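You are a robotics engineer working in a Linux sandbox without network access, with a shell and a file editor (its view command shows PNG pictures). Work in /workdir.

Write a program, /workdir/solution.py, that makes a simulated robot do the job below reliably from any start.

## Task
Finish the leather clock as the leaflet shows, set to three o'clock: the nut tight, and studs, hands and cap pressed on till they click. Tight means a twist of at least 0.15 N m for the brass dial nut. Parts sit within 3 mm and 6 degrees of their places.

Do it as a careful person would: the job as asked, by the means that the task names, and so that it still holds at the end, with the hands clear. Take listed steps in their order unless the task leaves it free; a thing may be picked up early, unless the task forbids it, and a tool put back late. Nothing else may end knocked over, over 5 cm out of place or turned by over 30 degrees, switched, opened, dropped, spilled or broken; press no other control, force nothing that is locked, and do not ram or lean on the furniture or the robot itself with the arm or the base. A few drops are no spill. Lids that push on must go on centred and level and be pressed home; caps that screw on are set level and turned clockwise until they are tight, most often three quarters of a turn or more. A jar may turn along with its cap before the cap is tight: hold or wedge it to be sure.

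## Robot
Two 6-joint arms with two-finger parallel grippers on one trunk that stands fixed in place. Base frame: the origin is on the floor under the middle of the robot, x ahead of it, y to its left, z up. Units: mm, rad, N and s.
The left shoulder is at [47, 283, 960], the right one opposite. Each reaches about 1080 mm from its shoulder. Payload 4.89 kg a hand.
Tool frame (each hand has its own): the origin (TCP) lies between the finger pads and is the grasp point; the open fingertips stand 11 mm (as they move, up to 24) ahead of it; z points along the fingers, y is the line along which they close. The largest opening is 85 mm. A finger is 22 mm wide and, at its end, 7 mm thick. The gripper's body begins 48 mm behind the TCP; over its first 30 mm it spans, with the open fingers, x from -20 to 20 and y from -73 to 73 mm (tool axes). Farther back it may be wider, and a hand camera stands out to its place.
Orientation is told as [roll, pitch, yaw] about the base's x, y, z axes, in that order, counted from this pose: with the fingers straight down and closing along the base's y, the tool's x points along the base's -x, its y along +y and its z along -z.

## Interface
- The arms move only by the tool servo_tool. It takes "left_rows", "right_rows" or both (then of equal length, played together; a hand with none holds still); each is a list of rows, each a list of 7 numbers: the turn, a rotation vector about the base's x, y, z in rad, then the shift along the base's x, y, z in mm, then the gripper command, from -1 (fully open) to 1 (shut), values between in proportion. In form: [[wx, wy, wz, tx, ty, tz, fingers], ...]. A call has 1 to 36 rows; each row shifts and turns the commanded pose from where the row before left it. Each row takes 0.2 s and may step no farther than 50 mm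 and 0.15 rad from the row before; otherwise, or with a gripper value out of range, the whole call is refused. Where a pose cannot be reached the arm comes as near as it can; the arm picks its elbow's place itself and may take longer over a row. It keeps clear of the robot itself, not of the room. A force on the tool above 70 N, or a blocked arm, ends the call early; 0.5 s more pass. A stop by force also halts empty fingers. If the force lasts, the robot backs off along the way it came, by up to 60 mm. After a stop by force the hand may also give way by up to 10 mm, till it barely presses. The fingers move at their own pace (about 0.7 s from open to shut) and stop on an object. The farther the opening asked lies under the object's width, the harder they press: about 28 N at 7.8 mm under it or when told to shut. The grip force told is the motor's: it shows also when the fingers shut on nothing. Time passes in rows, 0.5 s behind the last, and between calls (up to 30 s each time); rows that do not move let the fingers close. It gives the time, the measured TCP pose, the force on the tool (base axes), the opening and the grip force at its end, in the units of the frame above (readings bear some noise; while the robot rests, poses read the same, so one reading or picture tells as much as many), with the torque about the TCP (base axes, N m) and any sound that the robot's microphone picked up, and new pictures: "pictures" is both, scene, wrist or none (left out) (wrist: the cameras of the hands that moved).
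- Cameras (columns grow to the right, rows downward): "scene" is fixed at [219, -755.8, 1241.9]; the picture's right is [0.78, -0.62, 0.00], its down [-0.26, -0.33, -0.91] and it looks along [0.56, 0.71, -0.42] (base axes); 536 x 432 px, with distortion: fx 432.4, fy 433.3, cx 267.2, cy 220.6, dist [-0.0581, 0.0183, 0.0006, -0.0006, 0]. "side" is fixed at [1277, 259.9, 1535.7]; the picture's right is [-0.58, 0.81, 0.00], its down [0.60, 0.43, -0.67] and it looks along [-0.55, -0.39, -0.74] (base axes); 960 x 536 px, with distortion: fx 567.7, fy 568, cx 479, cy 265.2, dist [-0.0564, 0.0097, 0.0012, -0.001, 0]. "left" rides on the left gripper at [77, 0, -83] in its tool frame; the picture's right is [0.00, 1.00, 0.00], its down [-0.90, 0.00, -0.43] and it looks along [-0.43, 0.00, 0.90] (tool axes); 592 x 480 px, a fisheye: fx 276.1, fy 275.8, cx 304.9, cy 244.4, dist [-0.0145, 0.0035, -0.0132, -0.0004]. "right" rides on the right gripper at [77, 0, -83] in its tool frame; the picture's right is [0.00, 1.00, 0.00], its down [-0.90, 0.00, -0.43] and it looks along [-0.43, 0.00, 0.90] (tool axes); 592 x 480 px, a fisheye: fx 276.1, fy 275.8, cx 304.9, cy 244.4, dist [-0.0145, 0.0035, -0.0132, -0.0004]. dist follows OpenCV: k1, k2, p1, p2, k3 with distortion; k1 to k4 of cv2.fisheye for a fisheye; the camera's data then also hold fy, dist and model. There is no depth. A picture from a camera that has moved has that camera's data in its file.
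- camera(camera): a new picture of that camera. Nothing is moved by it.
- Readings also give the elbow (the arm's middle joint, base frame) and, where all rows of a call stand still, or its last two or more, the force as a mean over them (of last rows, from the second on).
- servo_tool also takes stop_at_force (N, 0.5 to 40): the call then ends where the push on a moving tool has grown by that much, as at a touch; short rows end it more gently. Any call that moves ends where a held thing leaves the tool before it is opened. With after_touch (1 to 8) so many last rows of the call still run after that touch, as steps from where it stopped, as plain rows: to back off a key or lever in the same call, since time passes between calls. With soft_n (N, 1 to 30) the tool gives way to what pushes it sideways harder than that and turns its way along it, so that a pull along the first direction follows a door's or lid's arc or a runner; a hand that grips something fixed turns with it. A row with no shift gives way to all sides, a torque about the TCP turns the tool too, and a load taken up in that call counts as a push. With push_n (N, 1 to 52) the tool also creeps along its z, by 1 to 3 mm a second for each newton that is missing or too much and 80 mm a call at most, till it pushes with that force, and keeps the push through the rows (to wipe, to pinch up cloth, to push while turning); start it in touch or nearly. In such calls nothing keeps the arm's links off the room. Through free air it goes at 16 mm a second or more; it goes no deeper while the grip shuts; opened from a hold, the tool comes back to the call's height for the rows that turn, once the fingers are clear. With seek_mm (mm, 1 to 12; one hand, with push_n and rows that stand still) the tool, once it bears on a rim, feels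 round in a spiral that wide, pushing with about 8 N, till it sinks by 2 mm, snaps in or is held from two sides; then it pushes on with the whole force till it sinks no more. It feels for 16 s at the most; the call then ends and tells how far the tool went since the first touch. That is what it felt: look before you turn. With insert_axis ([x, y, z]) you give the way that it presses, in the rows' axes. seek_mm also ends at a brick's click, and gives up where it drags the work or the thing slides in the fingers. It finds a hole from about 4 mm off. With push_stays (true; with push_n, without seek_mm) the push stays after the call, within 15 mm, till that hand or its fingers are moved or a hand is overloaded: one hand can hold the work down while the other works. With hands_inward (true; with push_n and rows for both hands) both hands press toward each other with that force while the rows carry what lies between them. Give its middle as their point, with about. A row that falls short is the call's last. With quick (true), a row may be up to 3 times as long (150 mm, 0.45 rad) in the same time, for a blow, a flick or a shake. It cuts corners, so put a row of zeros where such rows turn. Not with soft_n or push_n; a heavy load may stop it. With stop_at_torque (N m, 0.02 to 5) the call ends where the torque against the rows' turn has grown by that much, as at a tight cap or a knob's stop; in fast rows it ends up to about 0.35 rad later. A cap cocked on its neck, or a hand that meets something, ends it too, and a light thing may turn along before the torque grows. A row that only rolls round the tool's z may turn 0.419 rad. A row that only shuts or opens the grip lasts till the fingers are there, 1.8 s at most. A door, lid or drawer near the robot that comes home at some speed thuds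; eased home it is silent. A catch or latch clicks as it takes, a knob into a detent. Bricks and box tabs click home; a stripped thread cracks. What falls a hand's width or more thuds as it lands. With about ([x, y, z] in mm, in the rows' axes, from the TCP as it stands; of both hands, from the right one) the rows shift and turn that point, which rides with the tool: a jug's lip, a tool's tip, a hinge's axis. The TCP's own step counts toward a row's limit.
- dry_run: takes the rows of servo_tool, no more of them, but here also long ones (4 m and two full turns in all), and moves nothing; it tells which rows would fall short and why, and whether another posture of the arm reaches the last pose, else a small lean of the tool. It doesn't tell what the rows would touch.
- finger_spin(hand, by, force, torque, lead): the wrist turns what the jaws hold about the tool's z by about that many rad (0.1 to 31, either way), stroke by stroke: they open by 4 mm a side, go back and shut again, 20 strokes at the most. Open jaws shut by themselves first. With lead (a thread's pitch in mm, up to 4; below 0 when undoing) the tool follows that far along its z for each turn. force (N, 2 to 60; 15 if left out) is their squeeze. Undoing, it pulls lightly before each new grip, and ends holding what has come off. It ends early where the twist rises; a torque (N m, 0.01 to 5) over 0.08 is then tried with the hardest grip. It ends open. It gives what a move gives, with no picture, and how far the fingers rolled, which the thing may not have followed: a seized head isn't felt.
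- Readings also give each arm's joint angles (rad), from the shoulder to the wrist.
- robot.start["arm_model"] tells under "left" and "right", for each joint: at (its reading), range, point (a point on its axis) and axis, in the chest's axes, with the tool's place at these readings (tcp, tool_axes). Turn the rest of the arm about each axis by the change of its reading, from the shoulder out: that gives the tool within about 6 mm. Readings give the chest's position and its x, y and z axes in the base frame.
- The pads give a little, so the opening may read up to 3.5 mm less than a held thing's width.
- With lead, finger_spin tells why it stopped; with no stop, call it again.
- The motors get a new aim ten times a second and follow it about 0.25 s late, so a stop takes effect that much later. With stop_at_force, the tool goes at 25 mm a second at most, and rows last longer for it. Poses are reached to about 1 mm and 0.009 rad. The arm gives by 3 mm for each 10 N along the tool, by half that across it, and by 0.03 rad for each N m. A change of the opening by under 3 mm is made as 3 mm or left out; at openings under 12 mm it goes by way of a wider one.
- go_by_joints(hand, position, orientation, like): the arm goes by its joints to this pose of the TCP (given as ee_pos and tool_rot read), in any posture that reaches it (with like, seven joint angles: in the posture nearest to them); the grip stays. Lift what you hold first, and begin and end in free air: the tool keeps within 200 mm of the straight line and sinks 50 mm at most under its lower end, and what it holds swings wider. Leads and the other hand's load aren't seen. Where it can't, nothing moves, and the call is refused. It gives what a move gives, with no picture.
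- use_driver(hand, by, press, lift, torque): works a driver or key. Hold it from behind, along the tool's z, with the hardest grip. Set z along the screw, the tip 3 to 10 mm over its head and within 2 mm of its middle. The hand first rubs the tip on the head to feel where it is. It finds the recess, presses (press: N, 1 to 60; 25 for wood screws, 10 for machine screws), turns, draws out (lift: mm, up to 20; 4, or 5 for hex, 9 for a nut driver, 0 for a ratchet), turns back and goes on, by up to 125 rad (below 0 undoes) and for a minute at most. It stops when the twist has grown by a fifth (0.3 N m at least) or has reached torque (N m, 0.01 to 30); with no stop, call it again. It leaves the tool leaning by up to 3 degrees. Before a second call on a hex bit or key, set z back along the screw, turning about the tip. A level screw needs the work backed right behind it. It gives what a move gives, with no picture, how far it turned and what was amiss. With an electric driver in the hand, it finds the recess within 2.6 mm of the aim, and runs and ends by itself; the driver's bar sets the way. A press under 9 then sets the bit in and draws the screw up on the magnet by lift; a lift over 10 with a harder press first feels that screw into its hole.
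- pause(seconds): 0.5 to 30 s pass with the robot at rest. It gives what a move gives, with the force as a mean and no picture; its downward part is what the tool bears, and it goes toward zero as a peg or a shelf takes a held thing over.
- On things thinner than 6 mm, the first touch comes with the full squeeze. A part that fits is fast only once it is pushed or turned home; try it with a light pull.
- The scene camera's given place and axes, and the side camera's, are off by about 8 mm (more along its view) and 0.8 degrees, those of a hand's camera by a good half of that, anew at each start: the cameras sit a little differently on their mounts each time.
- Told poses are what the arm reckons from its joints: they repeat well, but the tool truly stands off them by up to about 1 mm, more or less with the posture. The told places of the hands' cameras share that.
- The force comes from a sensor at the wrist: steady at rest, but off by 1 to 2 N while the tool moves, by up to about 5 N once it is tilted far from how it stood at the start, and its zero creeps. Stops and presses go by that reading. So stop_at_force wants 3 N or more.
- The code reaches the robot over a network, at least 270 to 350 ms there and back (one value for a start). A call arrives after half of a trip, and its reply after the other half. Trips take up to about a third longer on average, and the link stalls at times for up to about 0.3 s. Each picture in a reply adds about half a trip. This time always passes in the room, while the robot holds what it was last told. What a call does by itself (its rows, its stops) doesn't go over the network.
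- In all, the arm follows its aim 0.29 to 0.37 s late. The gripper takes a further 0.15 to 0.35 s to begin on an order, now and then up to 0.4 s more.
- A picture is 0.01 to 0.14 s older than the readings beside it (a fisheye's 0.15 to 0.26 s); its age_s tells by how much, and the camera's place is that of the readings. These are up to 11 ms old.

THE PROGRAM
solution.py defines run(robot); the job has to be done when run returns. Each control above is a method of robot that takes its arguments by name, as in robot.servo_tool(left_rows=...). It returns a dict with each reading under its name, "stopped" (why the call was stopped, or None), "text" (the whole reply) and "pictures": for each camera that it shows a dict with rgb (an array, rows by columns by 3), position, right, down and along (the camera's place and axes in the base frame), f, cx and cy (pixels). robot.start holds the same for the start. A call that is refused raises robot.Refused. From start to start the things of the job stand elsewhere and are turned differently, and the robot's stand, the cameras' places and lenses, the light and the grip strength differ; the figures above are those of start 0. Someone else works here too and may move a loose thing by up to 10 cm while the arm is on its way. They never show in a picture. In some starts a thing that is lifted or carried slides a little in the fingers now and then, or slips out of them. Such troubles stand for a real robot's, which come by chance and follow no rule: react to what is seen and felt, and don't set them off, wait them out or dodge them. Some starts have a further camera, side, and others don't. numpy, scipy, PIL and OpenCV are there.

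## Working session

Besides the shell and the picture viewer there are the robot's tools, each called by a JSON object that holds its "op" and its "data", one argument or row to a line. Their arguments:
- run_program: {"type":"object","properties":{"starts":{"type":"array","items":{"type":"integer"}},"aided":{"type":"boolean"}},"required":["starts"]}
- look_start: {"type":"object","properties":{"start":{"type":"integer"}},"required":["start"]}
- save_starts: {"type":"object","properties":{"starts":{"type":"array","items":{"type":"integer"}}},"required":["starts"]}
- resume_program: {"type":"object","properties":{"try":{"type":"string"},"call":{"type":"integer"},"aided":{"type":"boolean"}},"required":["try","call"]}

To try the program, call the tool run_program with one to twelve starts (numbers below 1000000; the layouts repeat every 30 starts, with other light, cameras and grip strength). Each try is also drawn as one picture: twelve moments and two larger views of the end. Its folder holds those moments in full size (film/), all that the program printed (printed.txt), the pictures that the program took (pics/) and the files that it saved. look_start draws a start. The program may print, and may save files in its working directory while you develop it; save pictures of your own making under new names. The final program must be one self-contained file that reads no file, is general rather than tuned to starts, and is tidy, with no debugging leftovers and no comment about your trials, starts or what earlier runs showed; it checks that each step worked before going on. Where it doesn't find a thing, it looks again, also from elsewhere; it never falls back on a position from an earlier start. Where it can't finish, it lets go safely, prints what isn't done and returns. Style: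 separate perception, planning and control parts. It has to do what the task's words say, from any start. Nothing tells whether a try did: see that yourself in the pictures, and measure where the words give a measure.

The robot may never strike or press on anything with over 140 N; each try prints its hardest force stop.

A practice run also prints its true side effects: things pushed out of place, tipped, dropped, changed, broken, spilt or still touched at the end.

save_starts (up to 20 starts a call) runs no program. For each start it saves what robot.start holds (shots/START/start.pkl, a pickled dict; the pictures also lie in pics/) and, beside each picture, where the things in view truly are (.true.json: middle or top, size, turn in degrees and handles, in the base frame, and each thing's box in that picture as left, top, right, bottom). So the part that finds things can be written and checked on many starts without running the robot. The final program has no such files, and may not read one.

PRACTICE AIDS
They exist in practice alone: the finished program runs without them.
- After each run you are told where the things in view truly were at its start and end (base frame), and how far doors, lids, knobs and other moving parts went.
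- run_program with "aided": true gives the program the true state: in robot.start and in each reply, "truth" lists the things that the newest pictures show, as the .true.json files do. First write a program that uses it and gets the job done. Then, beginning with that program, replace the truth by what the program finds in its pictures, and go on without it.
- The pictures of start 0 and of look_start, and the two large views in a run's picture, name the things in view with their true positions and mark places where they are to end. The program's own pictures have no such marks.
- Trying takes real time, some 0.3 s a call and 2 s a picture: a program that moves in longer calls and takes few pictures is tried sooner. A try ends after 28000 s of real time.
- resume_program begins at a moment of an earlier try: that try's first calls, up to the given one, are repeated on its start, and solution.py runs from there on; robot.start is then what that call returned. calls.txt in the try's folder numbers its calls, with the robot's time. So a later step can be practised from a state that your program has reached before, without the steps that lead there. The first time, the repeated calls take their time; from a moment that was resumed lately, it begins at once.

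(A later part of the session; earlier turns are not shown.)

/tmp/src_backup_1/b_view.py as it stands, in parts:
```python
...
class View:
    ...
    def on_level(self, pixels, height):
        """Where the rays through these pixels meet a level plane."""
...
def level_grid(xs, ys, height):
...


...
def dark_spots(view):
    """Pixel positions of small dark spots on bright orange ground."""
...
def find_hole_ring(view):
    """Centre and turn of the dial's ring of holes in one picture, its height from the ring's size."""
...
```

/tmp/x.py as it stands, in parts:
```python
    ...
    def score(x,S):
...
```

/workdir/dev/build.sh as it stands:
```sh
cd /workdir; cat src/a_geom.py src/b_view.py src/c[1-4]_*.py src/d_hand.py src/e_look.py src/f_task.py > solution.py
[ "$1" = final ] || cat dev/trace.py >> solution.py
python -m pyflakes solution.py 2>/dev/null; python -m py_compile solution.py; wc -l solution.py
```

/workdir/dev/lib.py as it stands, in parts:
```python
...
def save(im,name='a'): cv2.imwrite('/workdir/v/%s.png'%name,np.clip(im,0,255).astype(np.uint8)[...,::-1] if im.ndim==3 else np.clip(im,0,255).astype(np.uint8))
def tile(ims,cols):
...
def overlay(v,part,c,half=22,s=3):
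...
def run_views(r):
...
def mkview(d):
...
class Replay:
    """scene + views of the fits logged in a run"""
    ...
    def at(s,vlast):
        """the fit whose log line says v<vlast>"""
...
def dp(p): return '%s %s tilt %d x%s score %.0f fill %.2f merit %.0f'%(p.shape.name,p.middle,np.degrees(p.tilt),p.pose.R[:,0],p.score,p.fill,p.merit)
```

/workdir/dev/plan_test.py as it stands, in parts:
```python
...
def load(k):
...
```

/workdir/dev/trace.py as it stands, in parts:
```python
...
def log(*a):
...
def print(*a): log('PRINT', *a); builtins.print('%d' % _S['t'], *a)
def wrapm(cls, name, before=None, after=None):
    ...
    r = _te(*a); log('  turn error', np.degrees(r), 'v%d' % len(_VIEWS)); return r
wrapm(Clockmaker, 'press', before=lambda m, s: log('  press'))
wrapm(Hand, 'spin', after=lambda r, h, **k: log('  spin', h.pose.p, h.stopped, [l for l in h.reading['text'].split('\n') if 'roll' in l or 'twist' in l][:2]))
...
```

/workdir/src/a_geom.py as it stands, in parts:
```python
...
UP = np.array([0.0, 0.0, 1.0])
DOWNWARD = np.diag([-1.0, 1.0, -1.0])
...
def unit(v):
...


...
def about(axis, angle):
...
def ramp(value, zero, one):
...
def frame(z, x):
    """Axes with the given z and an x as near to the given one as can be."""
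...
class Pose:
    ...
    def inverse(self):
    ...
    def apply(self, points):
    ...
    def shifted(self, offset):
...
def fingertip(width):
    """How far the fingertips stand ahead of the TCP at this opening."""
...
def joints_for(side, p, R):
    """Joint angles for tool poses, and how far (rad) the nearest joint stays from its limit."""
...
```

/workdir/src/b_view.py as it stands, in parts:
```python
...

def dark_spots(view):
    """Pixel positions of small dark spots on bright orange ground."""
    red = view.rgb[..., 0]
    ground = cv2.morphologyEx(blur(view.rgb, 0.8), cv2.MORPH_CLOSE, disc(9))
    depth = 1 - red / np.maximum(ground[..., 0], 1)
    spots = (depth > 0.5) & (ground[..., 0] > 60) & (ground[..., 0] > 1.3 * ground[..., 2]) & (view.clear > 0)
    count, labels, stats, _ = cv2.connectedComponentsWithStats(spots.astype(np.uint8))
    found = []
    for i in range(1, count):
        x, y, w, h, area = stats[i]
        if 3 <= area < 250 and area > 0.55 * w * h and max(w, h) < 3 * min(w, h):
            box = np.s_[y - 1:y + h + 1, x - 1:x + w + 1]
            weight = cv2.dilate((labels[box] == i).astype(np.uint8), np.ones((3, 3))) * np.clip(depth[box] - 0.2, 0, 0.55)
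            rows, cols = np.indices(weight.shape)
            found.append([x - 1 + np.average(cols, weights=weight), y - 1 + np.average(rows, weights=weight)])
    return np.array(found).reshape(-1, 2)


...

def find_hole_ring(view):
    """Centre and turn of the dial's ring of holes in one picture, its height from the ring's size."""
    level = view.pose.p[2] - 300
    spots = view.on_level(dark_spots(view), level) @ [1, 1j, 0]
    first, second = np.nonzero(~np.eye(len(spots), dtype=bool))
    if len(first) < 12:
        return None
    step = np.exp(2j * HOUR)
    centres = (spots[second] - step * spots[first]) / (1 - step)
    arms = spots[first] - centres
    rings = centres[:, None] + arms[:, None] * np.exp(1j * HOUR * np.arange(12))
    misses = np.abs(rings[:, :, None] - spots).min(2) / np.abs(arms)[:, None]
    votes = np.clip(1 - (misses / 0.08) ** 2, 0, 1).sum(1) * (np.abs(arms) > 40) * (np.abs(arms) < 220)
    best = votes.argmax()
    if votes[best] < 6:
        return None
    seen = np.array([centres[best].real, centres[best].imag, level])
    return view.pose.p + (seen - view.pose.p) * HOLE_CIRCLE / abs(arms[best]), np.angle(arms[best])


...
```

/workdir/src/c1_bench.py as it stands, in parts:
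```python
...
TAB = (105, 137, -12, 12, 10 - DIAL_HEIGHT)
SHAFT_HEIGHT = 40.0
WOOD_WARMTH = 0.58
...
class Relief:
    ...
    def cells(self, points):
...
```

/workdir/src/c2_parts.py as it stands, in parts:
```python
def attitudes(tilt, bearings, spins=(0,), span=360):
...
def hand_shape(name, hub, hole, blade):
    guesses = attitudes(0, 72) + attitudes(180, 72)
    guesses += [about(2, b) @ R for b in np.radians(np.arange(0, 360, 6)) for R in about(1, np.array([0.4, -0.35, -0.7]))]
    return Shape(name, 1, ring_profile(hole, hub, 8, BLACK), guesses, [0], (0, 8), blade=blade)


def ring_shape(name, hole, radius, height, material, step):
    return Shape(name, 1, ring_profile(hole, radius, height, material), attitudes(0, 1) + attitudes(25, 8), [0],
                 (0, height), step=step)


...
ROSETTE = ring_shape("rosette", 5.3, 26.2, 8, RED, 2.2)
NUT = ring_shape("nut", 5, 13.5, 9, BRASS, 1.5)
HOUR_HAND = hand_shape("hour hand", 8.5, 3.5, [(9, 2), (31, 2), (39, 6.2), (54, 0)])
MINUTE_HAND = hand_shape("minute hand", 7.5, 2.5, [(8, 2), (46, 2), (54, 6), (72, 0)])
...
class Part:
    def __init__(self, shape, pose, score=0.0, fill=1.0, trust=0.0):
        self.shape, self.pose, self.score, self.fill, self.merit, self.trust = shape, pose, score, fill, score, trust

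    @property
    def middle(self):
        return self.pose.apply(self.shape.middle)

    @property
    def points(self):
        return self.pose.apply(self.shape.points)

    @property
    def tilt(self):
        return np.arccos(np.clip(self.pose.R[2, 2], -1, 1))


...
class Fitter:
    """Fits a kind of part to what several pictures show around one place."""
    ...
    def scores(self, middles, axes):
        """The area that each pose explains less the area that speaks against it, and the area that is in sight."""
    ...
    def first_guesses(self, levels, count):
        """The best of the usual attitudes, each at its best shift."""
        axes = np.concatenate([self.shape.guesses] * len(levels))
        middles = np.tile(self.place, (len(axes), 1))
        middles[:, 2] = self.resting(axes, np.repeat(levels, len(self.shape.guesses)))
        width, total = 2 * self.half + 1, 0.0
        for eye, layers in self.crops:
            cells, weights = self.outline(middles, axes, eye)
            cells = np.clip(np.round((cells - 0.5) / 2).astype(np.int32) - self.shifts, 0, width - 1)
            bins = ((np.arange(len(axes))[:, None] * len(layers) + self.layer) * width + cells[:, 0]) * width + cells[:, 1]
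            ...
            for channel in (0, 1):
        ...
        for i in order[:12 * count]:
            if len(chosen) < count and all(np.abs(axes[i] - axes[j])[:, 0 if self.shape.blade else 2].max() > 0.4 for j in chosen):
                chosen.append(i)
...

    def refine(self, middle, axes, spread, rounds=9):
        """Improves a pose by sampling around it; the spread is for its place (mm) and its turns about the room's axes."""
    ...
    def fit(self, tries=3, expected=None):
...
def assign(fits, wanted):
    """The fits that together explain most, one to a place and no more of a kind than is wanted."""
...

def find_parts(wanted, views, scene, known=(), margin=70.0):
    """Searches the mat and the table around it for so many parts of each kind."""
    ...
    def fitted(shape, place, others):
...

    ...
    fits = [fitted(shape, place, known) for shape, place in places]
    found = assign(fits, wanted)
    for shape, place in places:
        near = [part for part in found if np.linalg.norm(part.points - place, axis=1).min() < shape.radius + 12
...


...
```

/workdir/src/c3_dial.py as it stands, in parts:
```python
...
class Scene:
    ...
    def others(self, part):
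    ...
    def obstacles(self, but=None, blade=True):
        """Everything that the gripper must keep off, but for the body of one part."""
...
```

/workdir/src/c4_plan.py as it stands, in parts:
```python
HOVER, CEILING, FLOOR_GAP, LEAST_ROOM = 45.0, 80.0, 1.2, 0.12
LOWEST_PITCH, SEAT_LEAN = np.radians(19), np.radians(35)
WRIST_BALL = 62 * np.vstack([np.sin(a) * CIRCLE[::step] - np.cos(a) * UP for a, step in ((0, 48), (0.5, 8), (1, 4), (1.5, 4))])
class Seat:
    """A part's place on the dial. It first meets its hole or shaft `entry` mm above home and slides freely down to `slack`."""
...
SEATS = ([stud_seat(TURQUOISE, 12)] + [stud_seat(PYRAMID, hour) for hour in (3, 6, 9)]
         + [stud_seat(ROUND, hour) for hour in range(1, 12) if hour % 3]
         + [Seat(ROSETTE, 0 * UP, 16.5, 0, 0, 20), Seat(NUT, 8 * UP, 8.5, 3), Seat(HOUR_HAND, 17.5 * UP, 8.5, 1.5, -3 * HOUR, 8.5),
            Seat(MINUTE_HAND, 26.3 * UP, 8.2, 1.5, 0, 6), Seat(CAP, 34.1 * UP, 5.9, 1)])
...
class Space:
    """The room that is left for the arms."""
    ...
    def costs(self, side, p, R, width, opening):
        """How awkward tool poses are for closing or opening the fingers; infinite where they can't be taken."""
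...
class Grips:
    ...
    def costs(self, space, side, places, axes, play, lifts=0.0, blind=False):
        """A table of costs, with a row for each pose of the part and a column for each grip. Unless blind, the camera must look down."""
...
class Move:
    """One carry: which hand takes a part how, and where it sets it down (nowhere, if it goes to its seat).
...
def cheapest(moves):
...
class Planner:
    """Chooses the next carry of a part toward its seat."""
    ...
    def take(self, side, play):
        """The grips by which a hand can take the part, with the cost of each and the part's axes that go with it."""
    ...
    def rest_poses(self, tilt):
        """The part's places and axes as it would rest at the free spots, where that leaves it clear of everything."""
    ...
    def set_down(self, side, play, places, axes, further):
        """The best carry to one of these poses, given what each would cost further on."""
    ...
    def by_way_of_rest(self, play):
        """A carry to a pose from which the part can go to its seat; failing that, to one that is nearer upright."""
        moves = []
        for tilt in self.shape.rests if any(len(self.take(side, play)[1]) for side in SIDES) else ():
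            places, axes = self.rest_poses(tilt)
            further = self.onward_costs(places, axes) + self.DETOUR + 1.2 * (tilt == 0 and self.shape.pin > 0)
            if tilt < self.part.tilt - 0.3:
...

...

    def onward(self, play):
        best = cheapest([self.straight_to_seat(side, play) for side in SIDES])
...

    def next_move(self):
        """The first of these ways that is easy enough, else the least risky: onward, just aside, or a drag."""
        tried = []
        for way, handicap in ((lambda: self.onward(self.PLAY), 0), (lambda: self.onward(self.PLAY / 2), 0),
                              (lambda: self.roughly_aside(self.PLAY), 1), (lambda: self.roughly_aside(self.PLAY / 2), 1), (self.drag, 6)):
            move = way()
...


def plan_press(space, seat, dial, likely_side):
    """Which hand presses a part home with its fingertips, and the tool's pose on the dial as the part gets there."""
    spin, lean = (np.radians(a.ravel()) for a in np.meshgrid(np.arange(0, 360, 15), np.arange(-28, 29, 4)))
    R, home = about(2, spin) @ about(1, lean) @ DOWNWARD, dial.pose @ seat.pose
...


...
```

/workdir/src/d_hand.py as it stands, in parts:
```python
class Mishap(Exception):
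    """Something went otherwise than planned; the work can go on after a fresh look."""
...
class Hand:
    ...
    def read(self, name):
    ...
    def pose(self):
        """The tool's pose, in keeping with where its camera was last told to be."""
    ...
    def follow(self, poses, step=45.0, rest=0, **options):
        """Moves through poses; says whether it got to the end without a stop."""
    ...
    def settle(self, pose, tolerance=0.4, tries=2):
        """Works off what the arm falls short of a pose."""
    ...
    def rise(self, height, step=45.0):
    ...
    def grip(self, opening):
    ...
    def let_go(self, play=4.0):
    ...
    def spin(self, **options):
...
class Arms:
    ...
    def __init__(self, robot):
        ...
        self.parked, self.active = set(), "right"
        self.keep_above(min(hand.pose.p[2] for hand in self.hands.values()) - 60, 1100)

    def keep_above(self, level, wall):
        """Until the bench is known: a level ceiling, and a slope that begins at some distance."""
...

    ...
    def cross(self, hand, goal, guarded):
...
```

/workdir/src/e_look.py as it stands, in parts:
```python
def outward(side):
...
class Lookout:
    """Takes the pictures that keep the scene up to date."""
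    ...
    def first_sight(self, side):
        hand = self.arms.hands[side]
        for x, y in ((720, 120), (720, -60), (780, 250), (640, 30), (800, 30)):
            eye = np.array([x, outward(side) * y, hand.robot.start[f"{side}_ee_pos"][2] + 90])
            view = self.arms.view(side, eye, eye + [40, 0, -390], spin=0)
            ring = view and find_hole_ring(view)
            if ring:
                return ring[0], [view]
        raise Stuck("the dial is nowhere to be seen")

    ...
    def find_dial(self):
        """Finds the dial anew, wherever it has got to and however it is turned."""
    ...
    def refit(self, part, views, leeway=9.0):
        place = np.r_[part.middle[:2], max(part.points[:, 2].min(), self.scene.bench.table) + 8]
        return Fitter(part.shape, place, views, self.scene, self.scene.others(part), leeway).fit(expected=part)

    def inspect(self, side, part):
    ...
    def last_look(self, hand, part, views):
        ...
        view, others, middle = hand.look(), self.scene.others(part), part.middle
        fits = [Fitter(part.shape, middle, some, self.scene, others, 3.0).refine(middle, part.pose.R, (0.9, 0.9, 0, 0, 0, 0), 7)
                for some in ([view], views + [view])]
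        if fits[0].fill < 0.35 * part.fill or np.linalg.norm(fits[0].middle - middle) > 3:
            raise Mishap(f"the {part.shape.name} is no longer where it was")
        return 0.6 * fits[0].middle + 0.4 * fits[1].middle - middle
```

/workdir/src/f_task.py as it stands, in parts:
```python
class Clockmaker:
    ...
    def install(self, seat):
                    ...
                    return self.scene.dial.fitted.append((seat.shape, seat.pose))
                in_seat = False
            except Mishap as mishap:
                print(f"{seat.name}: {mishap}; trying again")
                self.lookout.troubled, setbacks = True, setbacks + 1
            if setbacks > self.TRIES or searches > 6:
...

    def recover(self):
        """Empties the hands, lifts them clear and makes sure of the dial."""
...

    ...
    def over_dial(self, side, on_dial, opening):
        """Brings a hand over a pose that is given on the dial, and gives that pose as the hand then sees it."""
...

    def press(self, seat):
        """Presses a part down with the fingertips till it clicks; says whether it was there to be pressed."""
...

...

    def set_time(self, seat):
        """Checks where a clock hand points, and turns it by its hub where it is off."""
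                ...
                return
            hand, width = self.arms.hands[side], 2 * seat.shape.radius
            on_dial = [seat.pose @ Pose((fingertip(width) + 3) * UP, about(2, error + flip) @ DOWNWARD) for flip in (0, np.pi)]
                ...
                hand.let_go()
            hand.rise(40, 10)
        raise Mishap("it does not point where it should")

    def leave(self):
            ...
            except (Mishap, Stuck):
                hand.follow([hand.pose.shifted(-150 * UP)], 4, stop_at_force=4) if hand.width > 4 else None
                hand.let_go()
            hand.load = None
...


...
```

View /workdir/v/a.png

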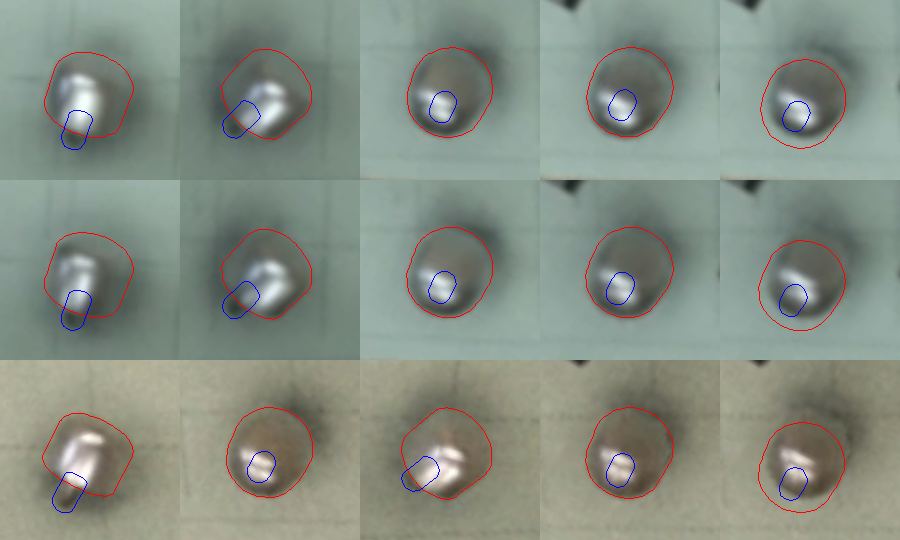

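```bash
cd /workdir && python - <<'EOF'
import re
def sub(f,a,b,n=1):
    s=open('src/'+f).read(); assert s.count(a)>=1,(f,a); open('src/'+f,'w').write(s.replace(a,b) if n==0 else s.replace(a,b,n))
# faint holes
sub('b_view.py','''def dark_spots(view):''','''def dark_spots(view, contrast=0.5):''')
sub('b_view.py','spots = (depth > 0.5) &','spots = (depth > contrast) &')
sub('b_view.py','np.clip(depth[box] - 0.2, 0, 0.55)','np.clip(depth[box] - 0.4 * contrast, 0, 0.55)')
sub('b_view.py','def find_hole_ring(view):','def find_hole_ring(view, contrast=0.5):')
sub('b_view.py','spots = view.on_level(dark_spots(view), level) @ [1, 1j, 0]','spots = view.on_level(dark_spots(view, contrast), level) @ [1, 1j, 0]')
sub('e_look.py','''        hand = self.arms.hands[side]
        for x, y in ((720, 120), (720, -60), (780, 250), (640, 30), (800, 30)):
            eye = np.array([x, outward(side) * y, hand.robot.start[f"{side}_ee_pos"][2] + 90])
            view = self.arms.view(side, eye, eye + [40, 0, -390], spin=0)
            ring = view and find_hole_ring(view)
            if ring:
''','''        for x, y in ((720, 60), (720, -80), (780, 200), (640, 30), (800, 0), (680, 300)):
            eyes = np.array([x, outward(side) * y, self.arms.start_level]) + np.array([[40], [70], [100], [140]]) * UP
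            view = self.arms.view(side, eyes, eyes[0] + [40, 0, -300], np.arange(4), 0)
            ring = view and (find_hole_ring(view) or find_hole_ring(view, 0.3) or find_hole_ring(view, 0.18))
            if ring:
''')
sub('d_hand.py','''        self.keep_above(min(hand.pose.p[2] for hand in self.hands.values()) - 60, 1100)''','''        self.start_level = min(hand.pose.p[2] for hand in self.hands.values())
        self.keep_above(self.start_level - 90, 1100)''')
# hand attitudes
sub('c2_parts.py','''    guesses = attitudes(0, 72) + attitudes(180, 72)
    guesses += [about(2, b) @ R for b in np.radians(np.arange(0, 360, 6)) for R in about(1, np.array([0.4, -0.35, -0.7]))]
''','''    pitch, roll = np.radians([(0, 0), (11, 0), (23, 0), (-11, 0), (-22, 0), (-40, 0),
                              (0, 180), (-15, 180), (0, 90), (0, -90), (-15, 90), (-15, -90)]).T
    guesses = (about(2, np.radians(np.arange(0, 360, 6)))[:, None] @ about(1, pitch) @ about(0, roll)).reshape(-1, 3, 3)
''')
sub('c2_parts.py','attitudes(0, 1) + attitudes(25, 8), [0],','attitudes(0, 1) + attitudes(25, 8) + attitudes(90, 12, span=180), [0],')
sub('c2_parts.py','np.abs(axes[i] - axes[j])[:, 0 if self.shape.blade else 2].max() > 0.4','np.abs(axes[i] - axes[j])[:, 0 if self.shape.blade else 2:].max() > 0.4')
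sub('e_look.py','''        place = np.r_[part.middle[:2], max(part.points[:, 2].min(), self.scene.bench.table) + 8]
        return Fitter(part.shape, place, views, self.scene, self.scene.others(part), leeway).fit(expected=part)
''','''        """A new fit near a part's old place; a clock hand is also tried end for end."""
        shape, scene = part.shape, self.scene
        place = np.r_[part.middle[:2], max(part.points[:, 2].min(), scene.bench.table) + 8]
        fits = [Fitter(shape, place, views, scene, scene.others(part), leeway).fit(expected=part)]
        if shape.blade:
            place = part.pose.apply([shape.blade[-2][0], 0, 0])
            place[2] = max(scene.floor.at(place), scene.bench.table) + 8
            fits.append(Fitter(shape, place, views, scene, scene.others(part), leeway).fit())
        return max(fits, key=lambda fit: fit.score)
''')
# last look
sub('e_look.py','''        fits = [Fitter(part.shape, middle, some, self.scene, others, 3.0).refine(middle, part.pose.R, (0.9, 0.9, 0, 0, 0, 0), 7)
                for some in ([view], views + [view])]
        if fits[0].fill < 0.35 * part.fill or np.linalg.norm(fits[0].middle - middle) > 3:
            raise Mishap(f"the {part.shape.name} is no longer where it was")
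        return 0.6 * fits[0].middle + 0.4 * fits[1].middle - middle
''','''        fitters = [Fitter(part.shape, middle, some, self.scene, others, 3.0) for some in ([view], views + [view])]
        alone, jointly = (fitter.refine(middle, part.pose.R, (0.9, 0.9, 0, 0, 0, 0), 7) for fitter in fitters)
        unmoved, in_sight = (score[0] for score in fitters[0].scores(middle[None], part.pose.R[None]))
        shift = np.linalg.norm(alone.middle - middle)
        if in_sight > 20 and (alone.fill < 0.35 * part.fill or shift > 2.5 and unmoved < 0.6 * alone.score):
            raise Mishap(f"the {part.shape.name} is no longer where it was")
        return jointly.middle + 0.6 * ramp(shift, 2.4, 1.2) * (alone.middle - jointly.middle) - middle
''')
# planner: topple, turn over
sub('c4_plan.py','''        moves = []
        for tilt in self.shape.rests if any(len(self.take(side, play)[1]) for side in SIDES) else ():
            places, axes = self.rest_poses(tilt)
''','''        if not any(len(self.take(side, play)[1]) for side in SIDES):
            return Move(np.inf)
        moves = []
        if self.shape.blade and self.part.tilt > 2.2:
            places, axes = self.rest_poses(BLADE_RAISED)
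            moves += [self.set_down(side, play, places, axes, self.DETOUR + self.rng.random(len(places))) for side in SIDES]
        for tilt in self.shape.rests:
            places, axes = self.rest_poses(tilt)
''')
sub('c4_plan.py','LOWEST_PITCH, SEAT_LEAN = np.radians(19), np.radians(35)','LOWEST_PITCH, SEAT_LEAN, BLADE_RAISED = np.radians([19, 35, -48])')
sub('c4_plan.py','''    def onward(self, play):''','''    def topple(self):
        """A sideways push with shut fingertips that lays a clock hand from its edge onto its back."""
        axes = self.part.pose.R
        if not self.shape.blade or abs(axes[2, 1]) < 0.8:
            return Move(np.inf)
        way = -unit(axes[:, 2] * [1, 1, 0])
        R = frame(-UP, np.cross(UP, way)) @ about(2, np.array([0, np.pi]))
        p = np.tile(self.part.middle + (self.shape.radius + 0.5 + fingertip(0)) * UP - 15 * way, (2, 1))
        return cheapest([Move(cost, 0, side, self.part.pose, self.part.pose.inverse() @ Pose(p[0], tool_axes), pull=16 * way)
                         for side in SIDES for tool_axes, cost in zip(R, self.space.costs(side, p - 5 * UP, R, 0, 0) + self.bother[side])])

    def onward(self, play):''')
sub('c4_plan.py','''        for way, handicap in ((lambda: self.onward(self.PLAY), 0), (lambda: self.onward(self.PLAY / 2), 0),
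''','''        for way, handicap in ((self.topple, 1.5 * self.chance), (lambda: self.onward(self.PLAY), 0), (lambda: self.onward(self.PLAY / 2), 0),
''')
sub('c4_plan.py','''def plan_press(space, seat, dial, likely_side):
    """Which hand presses a part home with its fingertips, and the tool's pose on the dial as the part gets there."""
''','''def plan_press(scene, seat, likely_side):
    """Which hand presses a part home with its fingertips, astride the shaft if need be, and the tool's last pose on the dial."""
    relief, dial = scene.obstacles(), scene.dial
    relief.heights[relief.cells(dial.centre + level_grid(range(-4, 5), range(-4, 5), 0))] -= SHAFT_HEIGHT * (not seat.shape.pin)
    space = Space(relief)
''')
sub('c4_plan.py','Seat(NUT, 8 * UP, 8.5, 3)','Seat(NUT, 8 * UP, 8.5, 3, 0, 14)')
# task
s=open('src/f_task.py').read()
a=s.index('    def press(self, seat):'); b=s.index('    def set_time(self, seat):')
s=s[:a]+'''    def push_on(self, seat, force):
        """Pushes on a seated part with the fingertips; gives how far above home it stays, or None if nothing is there."""
        for _ in range(3):
            planned = plan_press(self.scene, seat, self.arms.active)
            if planned is None:
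                raise Mishap("no hand can press it")
            hand, tool = self.arms.hands[planned[0]], self.over_dial(*planned, seat.press_opening)
            if tool:
                break
        else:
            raise Mishap("the dial can't be made out from above the seat")
        if hand.follow([tool.shifted(8 * UP)], 4, 1, stop_at_force=min(force, 8)):
            hand.settle(tool.shifted(8 * UP), 0.6, 1)
        hand.follow([tool.shifted(-(3 + force / 1.8) * UP)], 1.3, 1, stop_at_force=force)
        height, stopped = hand.pose.p[2] - tool.p[2], hand.stopped
        hand.rise(15, 6)
        return height if stopped and height > -4 else None

    def press(self, seat):
        """Presses a part down till it clicks; says whether it was there to be pressed."""
        for force in (6, 10, 16, 22) if seat.shape is ROSETTE else (22, 26, 32, 40):
            clicks = self.arms.clicks
            height = self.push_on(seat, force)
            if height is None:
                return False
            if height < 2.2 and (self.arms.clicks > clicks or force > 22 or seat.shape is ROSETTE):
                return True
        raise Mishap("it did not go home")

    def grip_on_shaft(self, seat, height, turned, by):
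        """Shuts the fingers from above on a part that sits on the shaft, ready to turn it by some angle; gives the hand."""
        side, dial, width = self.arms.active, self.scene.dial, 2 * seat.shape.radius
        poses = [seat.pose @ Pose((fingertip(width) + height + 3) * UP, about(2, turned + flip) @ DOWNWARD) for flip in (0, np.pi)]
        on_dial = max(poses, key=lambda pose: joints_for(side, (dial.pose @ pose).p, about(2, by / 2) @ (dial.pose @ pose).R)[1])
        hand, tool = self.arms.hands[side], self.over_dial(side, on_dial, width + 9)
        if not tool or not hand.follow([tool], 3, 1, stop_at_force=6):
            raise Mishap("the fingers could not get round it")
        hand.grip(0)
        return hand

    def tighten(self, seat):
        """Turns the nut down till it is tight, then feels whether it is all the way down; says whether it was there."""
        hand, tight = self.arms.hands[self.arms.active], False
        for _ in range(4):
            if not hand.load:
                height = self.push_on(seat, 6)
                if height is None or tight and height < 2.2:
                    return height is not None
                hand = self.grip_on_shaft(seat, height, 0, 0)
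            if tight:
                hand.spin(by=-2, force=45, lead=-NUT_PITCH)
            for _ in range(4):
                hand.spin(by=12, force=30, torque=self.NUT_TORQUE, lead=NUT_PITCH)
                tight = "torque" in (hand.stopped or "")
                if tight:
                    break
            hand.rise(45, 10)
            self.lookout.find_dial()
        raise Mishap("it did not get tight")

'''+s[b:]
a=s.index('            hand, width = self.arms.hands[side], 2 * seat.shape.radius'); b=s.index('            hand.rise(40, 10)\n        raise Mishap("it does not point')
s=s[:a]+'''            hand = self.grip_on_shaft(seat, 0, error, -error)
            hand.follow([Pose(hand.pose.p, about(2, -error * share) @ hand.pose.R) for share in np.linspace(0.1, 1, 10)], rest=1)
            hand.let_go()
'''+s[b:]
s=s.replace('''                hand.follow([hand.pose.shifted(-150 * UP)], 4, stop_at_force=4) if hand.width > 4 else None
''','''                if hand.width > 4:
                    hand.follow([hand.pose.shifted(-150 * UP)], 4, stop_at_force=4)
''')
s=s.replace('''                in_seat = False
            except Mishap as mishap:
                print(f"{seat.name}: {mishap}; trying again")
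''','''                in_seat, self.last_seen = False, (self.scene.dial.pose @ seat.pose).p if in_seat else self.last_seen
            except Mishap as mishap:
                print(f"{seat.name}: {mishap}; trying again")
                in_seat = in_seat or self.lost_over(seat)
''')
s=s.replace('''    def recover(self):''','''    def lost_over(self, seat):
        """Whether the part has left the fingers right over its seat, so that it may have dropped into it."""
        hand, place = self.arms.hands[self.arms.active], (self.scene.dial.pose @ seat.pose).p
        return bool(hand.load and hand.width < 4 and np.linalg.norm(((hand.pose @ hand.load.pose).p - place)[:2]) < 4)

    def recover(self):''')
open('src/f_task.py','w').write(s)
sub('d_hand.py','''    def keep_above(self, level, wall):''','''    @property
    def clicks(self):
        return sum(hand.clicks for hand in self.hands.values())

    def keep_above(self, level, wall):''')
sub('c1_bench.py','SHAFT_HEIGHT = 40.0','SHAFT_HEIGHT, NUT_PITCH = 40.0, 1.0')
sub('../dev/trace.py',"wrapm(Clockmaker, 'press', before=lambda m, s: log('  press'))","wrapm(Clockmaker, 'push_on', after=lambda r, m, s, f: log('  pushed', f, 'height', r))")
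EOF
sh dev/build.sh
cat > dev/r4.py <<'EOF'
exec(open('/workdir/dev/lib.py').read())
for d in run_views('021_start1'):
    v=mkview(d); print([(lambda r: r and r[0])(find_hole_ring(v,c)) for c in (.5,.3,.18)])
R=Replay('021_start18')
sc,part,views=R.scene(R.F[0]); V=[R.view(n) for n in range(12,36)]
t=time.time(); print([dp(p) for p in find_parts({MINUTE_HAND:1,HOUR_HAND:1},V,sc,[p for p in sc.loose if not p.shape.blade])],time.time()-t)
exec(open('/workdir/src/d_hand.py').read()); exec(open('/workdir/src/e_look.py').read())
ims=[]
for vl in (181,186):
    sc,part,views=R.scene(R.at(vl)); L=Lookout(None); L.scene=sc
    t=time.time(); fit=L.refit(part,views); print(dp(fit),fit.pose.R[:,2],time.time()-t)
    ims+=[overlay(v,fit,fit.pose.apply([30,0,0]),50,3) for v in views]
    part.pose=fit.pose; m=Planner(sc,part,SEATS[-2]).next_move(); print(m.side,m.cost,m.risk,m.pull,m.rest and m.rest.p)
save(tile(ims,3))
EOF
python dev/r4.py
```

```text
2153 solution.py
[None, array([ 800.49, -132.09,  781.65]), array([ 800.44, -132.18,  782.13])]
[None, None, None]
[None, array([ 801.45, -127.83,  781.72]), array([ 801.46, -127.76,  781.51])]
[None, array([ 800.11, -135.25,  782.56]), array([ 800.17, -135.66,  781.94])]
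[None, array([ 798.48, -124.62,  780.87]), array([ 798.44, -124.57,  781.01])]
['hour hand [ 642.63 -304.57  748.59] tilt 1 x[-0.67  0.74 -0.01] score 445 fill 1.03 merit 445', 'minute hand [ 710.99 -369.84  753.26] tilt 8 x[ 0.59 -0.79 -0.15] score 358 fill 0.62 merit 317'] 25.448721170425415
minute hand [ 743.61 -415.98  740.69] tilt 17 x[-0.57  0.77  0.29] score 570 fill 1.06 merit 570 [ 0.1  -0.28  0.95] 2.4577653408050537
right 3.3393339898717462 0.9406825448209654 None [ 641.63 -356.74  744.46]
minute hand [ 741.72 -417.88  742.8 ] tilt 87 x[-0.61  0.78  0.17] score 329 fill 1.00 merit 329 [-0.78 -0.62  0.05] 2.31996750831604
right 0.0 0 [12.54  9.94 -0.  ] None
```

View /workdir/v/a.png

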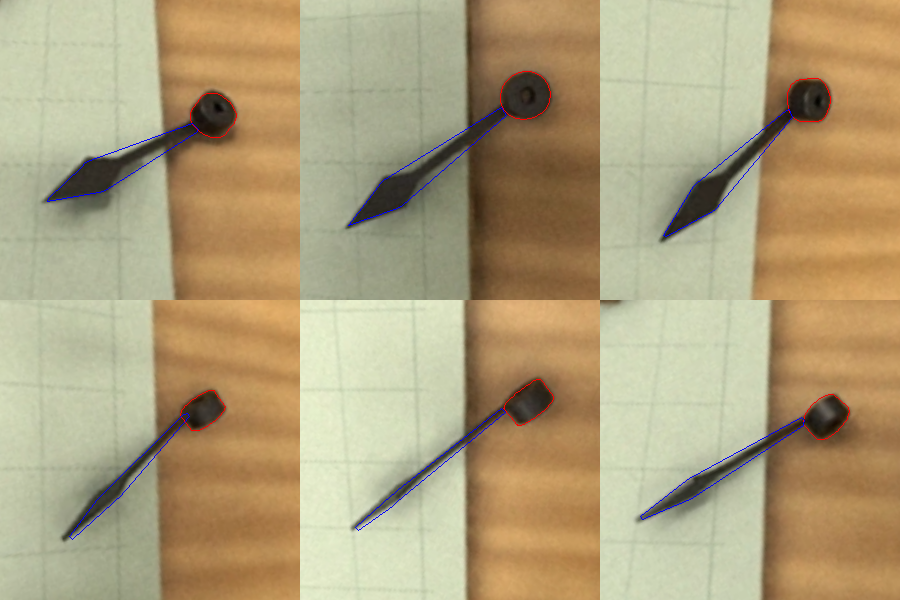

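```bash
cd /workdir && cat > dev/ed.py <<'EOF'
def sub(f,a,b,n=1):
    f='/workdir/src/'+f; s=open(f).read(); assert s.count(a)>=1,(f,a); open(f,'w').write(s.replace(a,b) if n==0 else s.replace(a,b,n))
def between(f,a,b,new):
    f='/workdir/src/'+f; s=open(f).read(); i=s.index(a); j=s.index(b,i+1) if b else len(s); open(f,'w').write(s[:i]+new+s[j:])
EOF
python - <<'EOF'
exec(open('/workdir/dev/ed.py').read())
sub('c2_parts.py','''def find_parts(wanted''','''def other_end(part, scene):
    """Where a clock hand's hub would lie if its fit were the wrong way round."""
    place = part.pose.apply([part.shape.blade[-2][0], 0, 0])
    return np.r_[place[:2], max(scene.floor.at(place), scene.bench.table) + 8]


def find_parts(wanted''')
sub('c2_parts.py','''    found = assign(fits, wanted)
    for shape, place in places:''','''    fits += [fitted(part.shape, other_end(part, scene), known) for part in assign(fits, wanted) if part.shape.blade]
    found = assign(fits, wanted)
    for shape, place in places:''')
sub('e_look.py','''            place = part.pose.apply([shape.blade[-2][0], 0, 0])
            place[2] = max(scene.floor.at(place), scene.bench.table) + 8
            fits.append(Fitter(shape, place, views, scene, scene.others(part), leeway).fit())
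''','''            fits.append(Fitter(shape, other_end(part, scene), views, scene, scene.others(part), leeway).fit())
''')
EOF
sh dev/build.sh
```

```text
2158 solution.py
```

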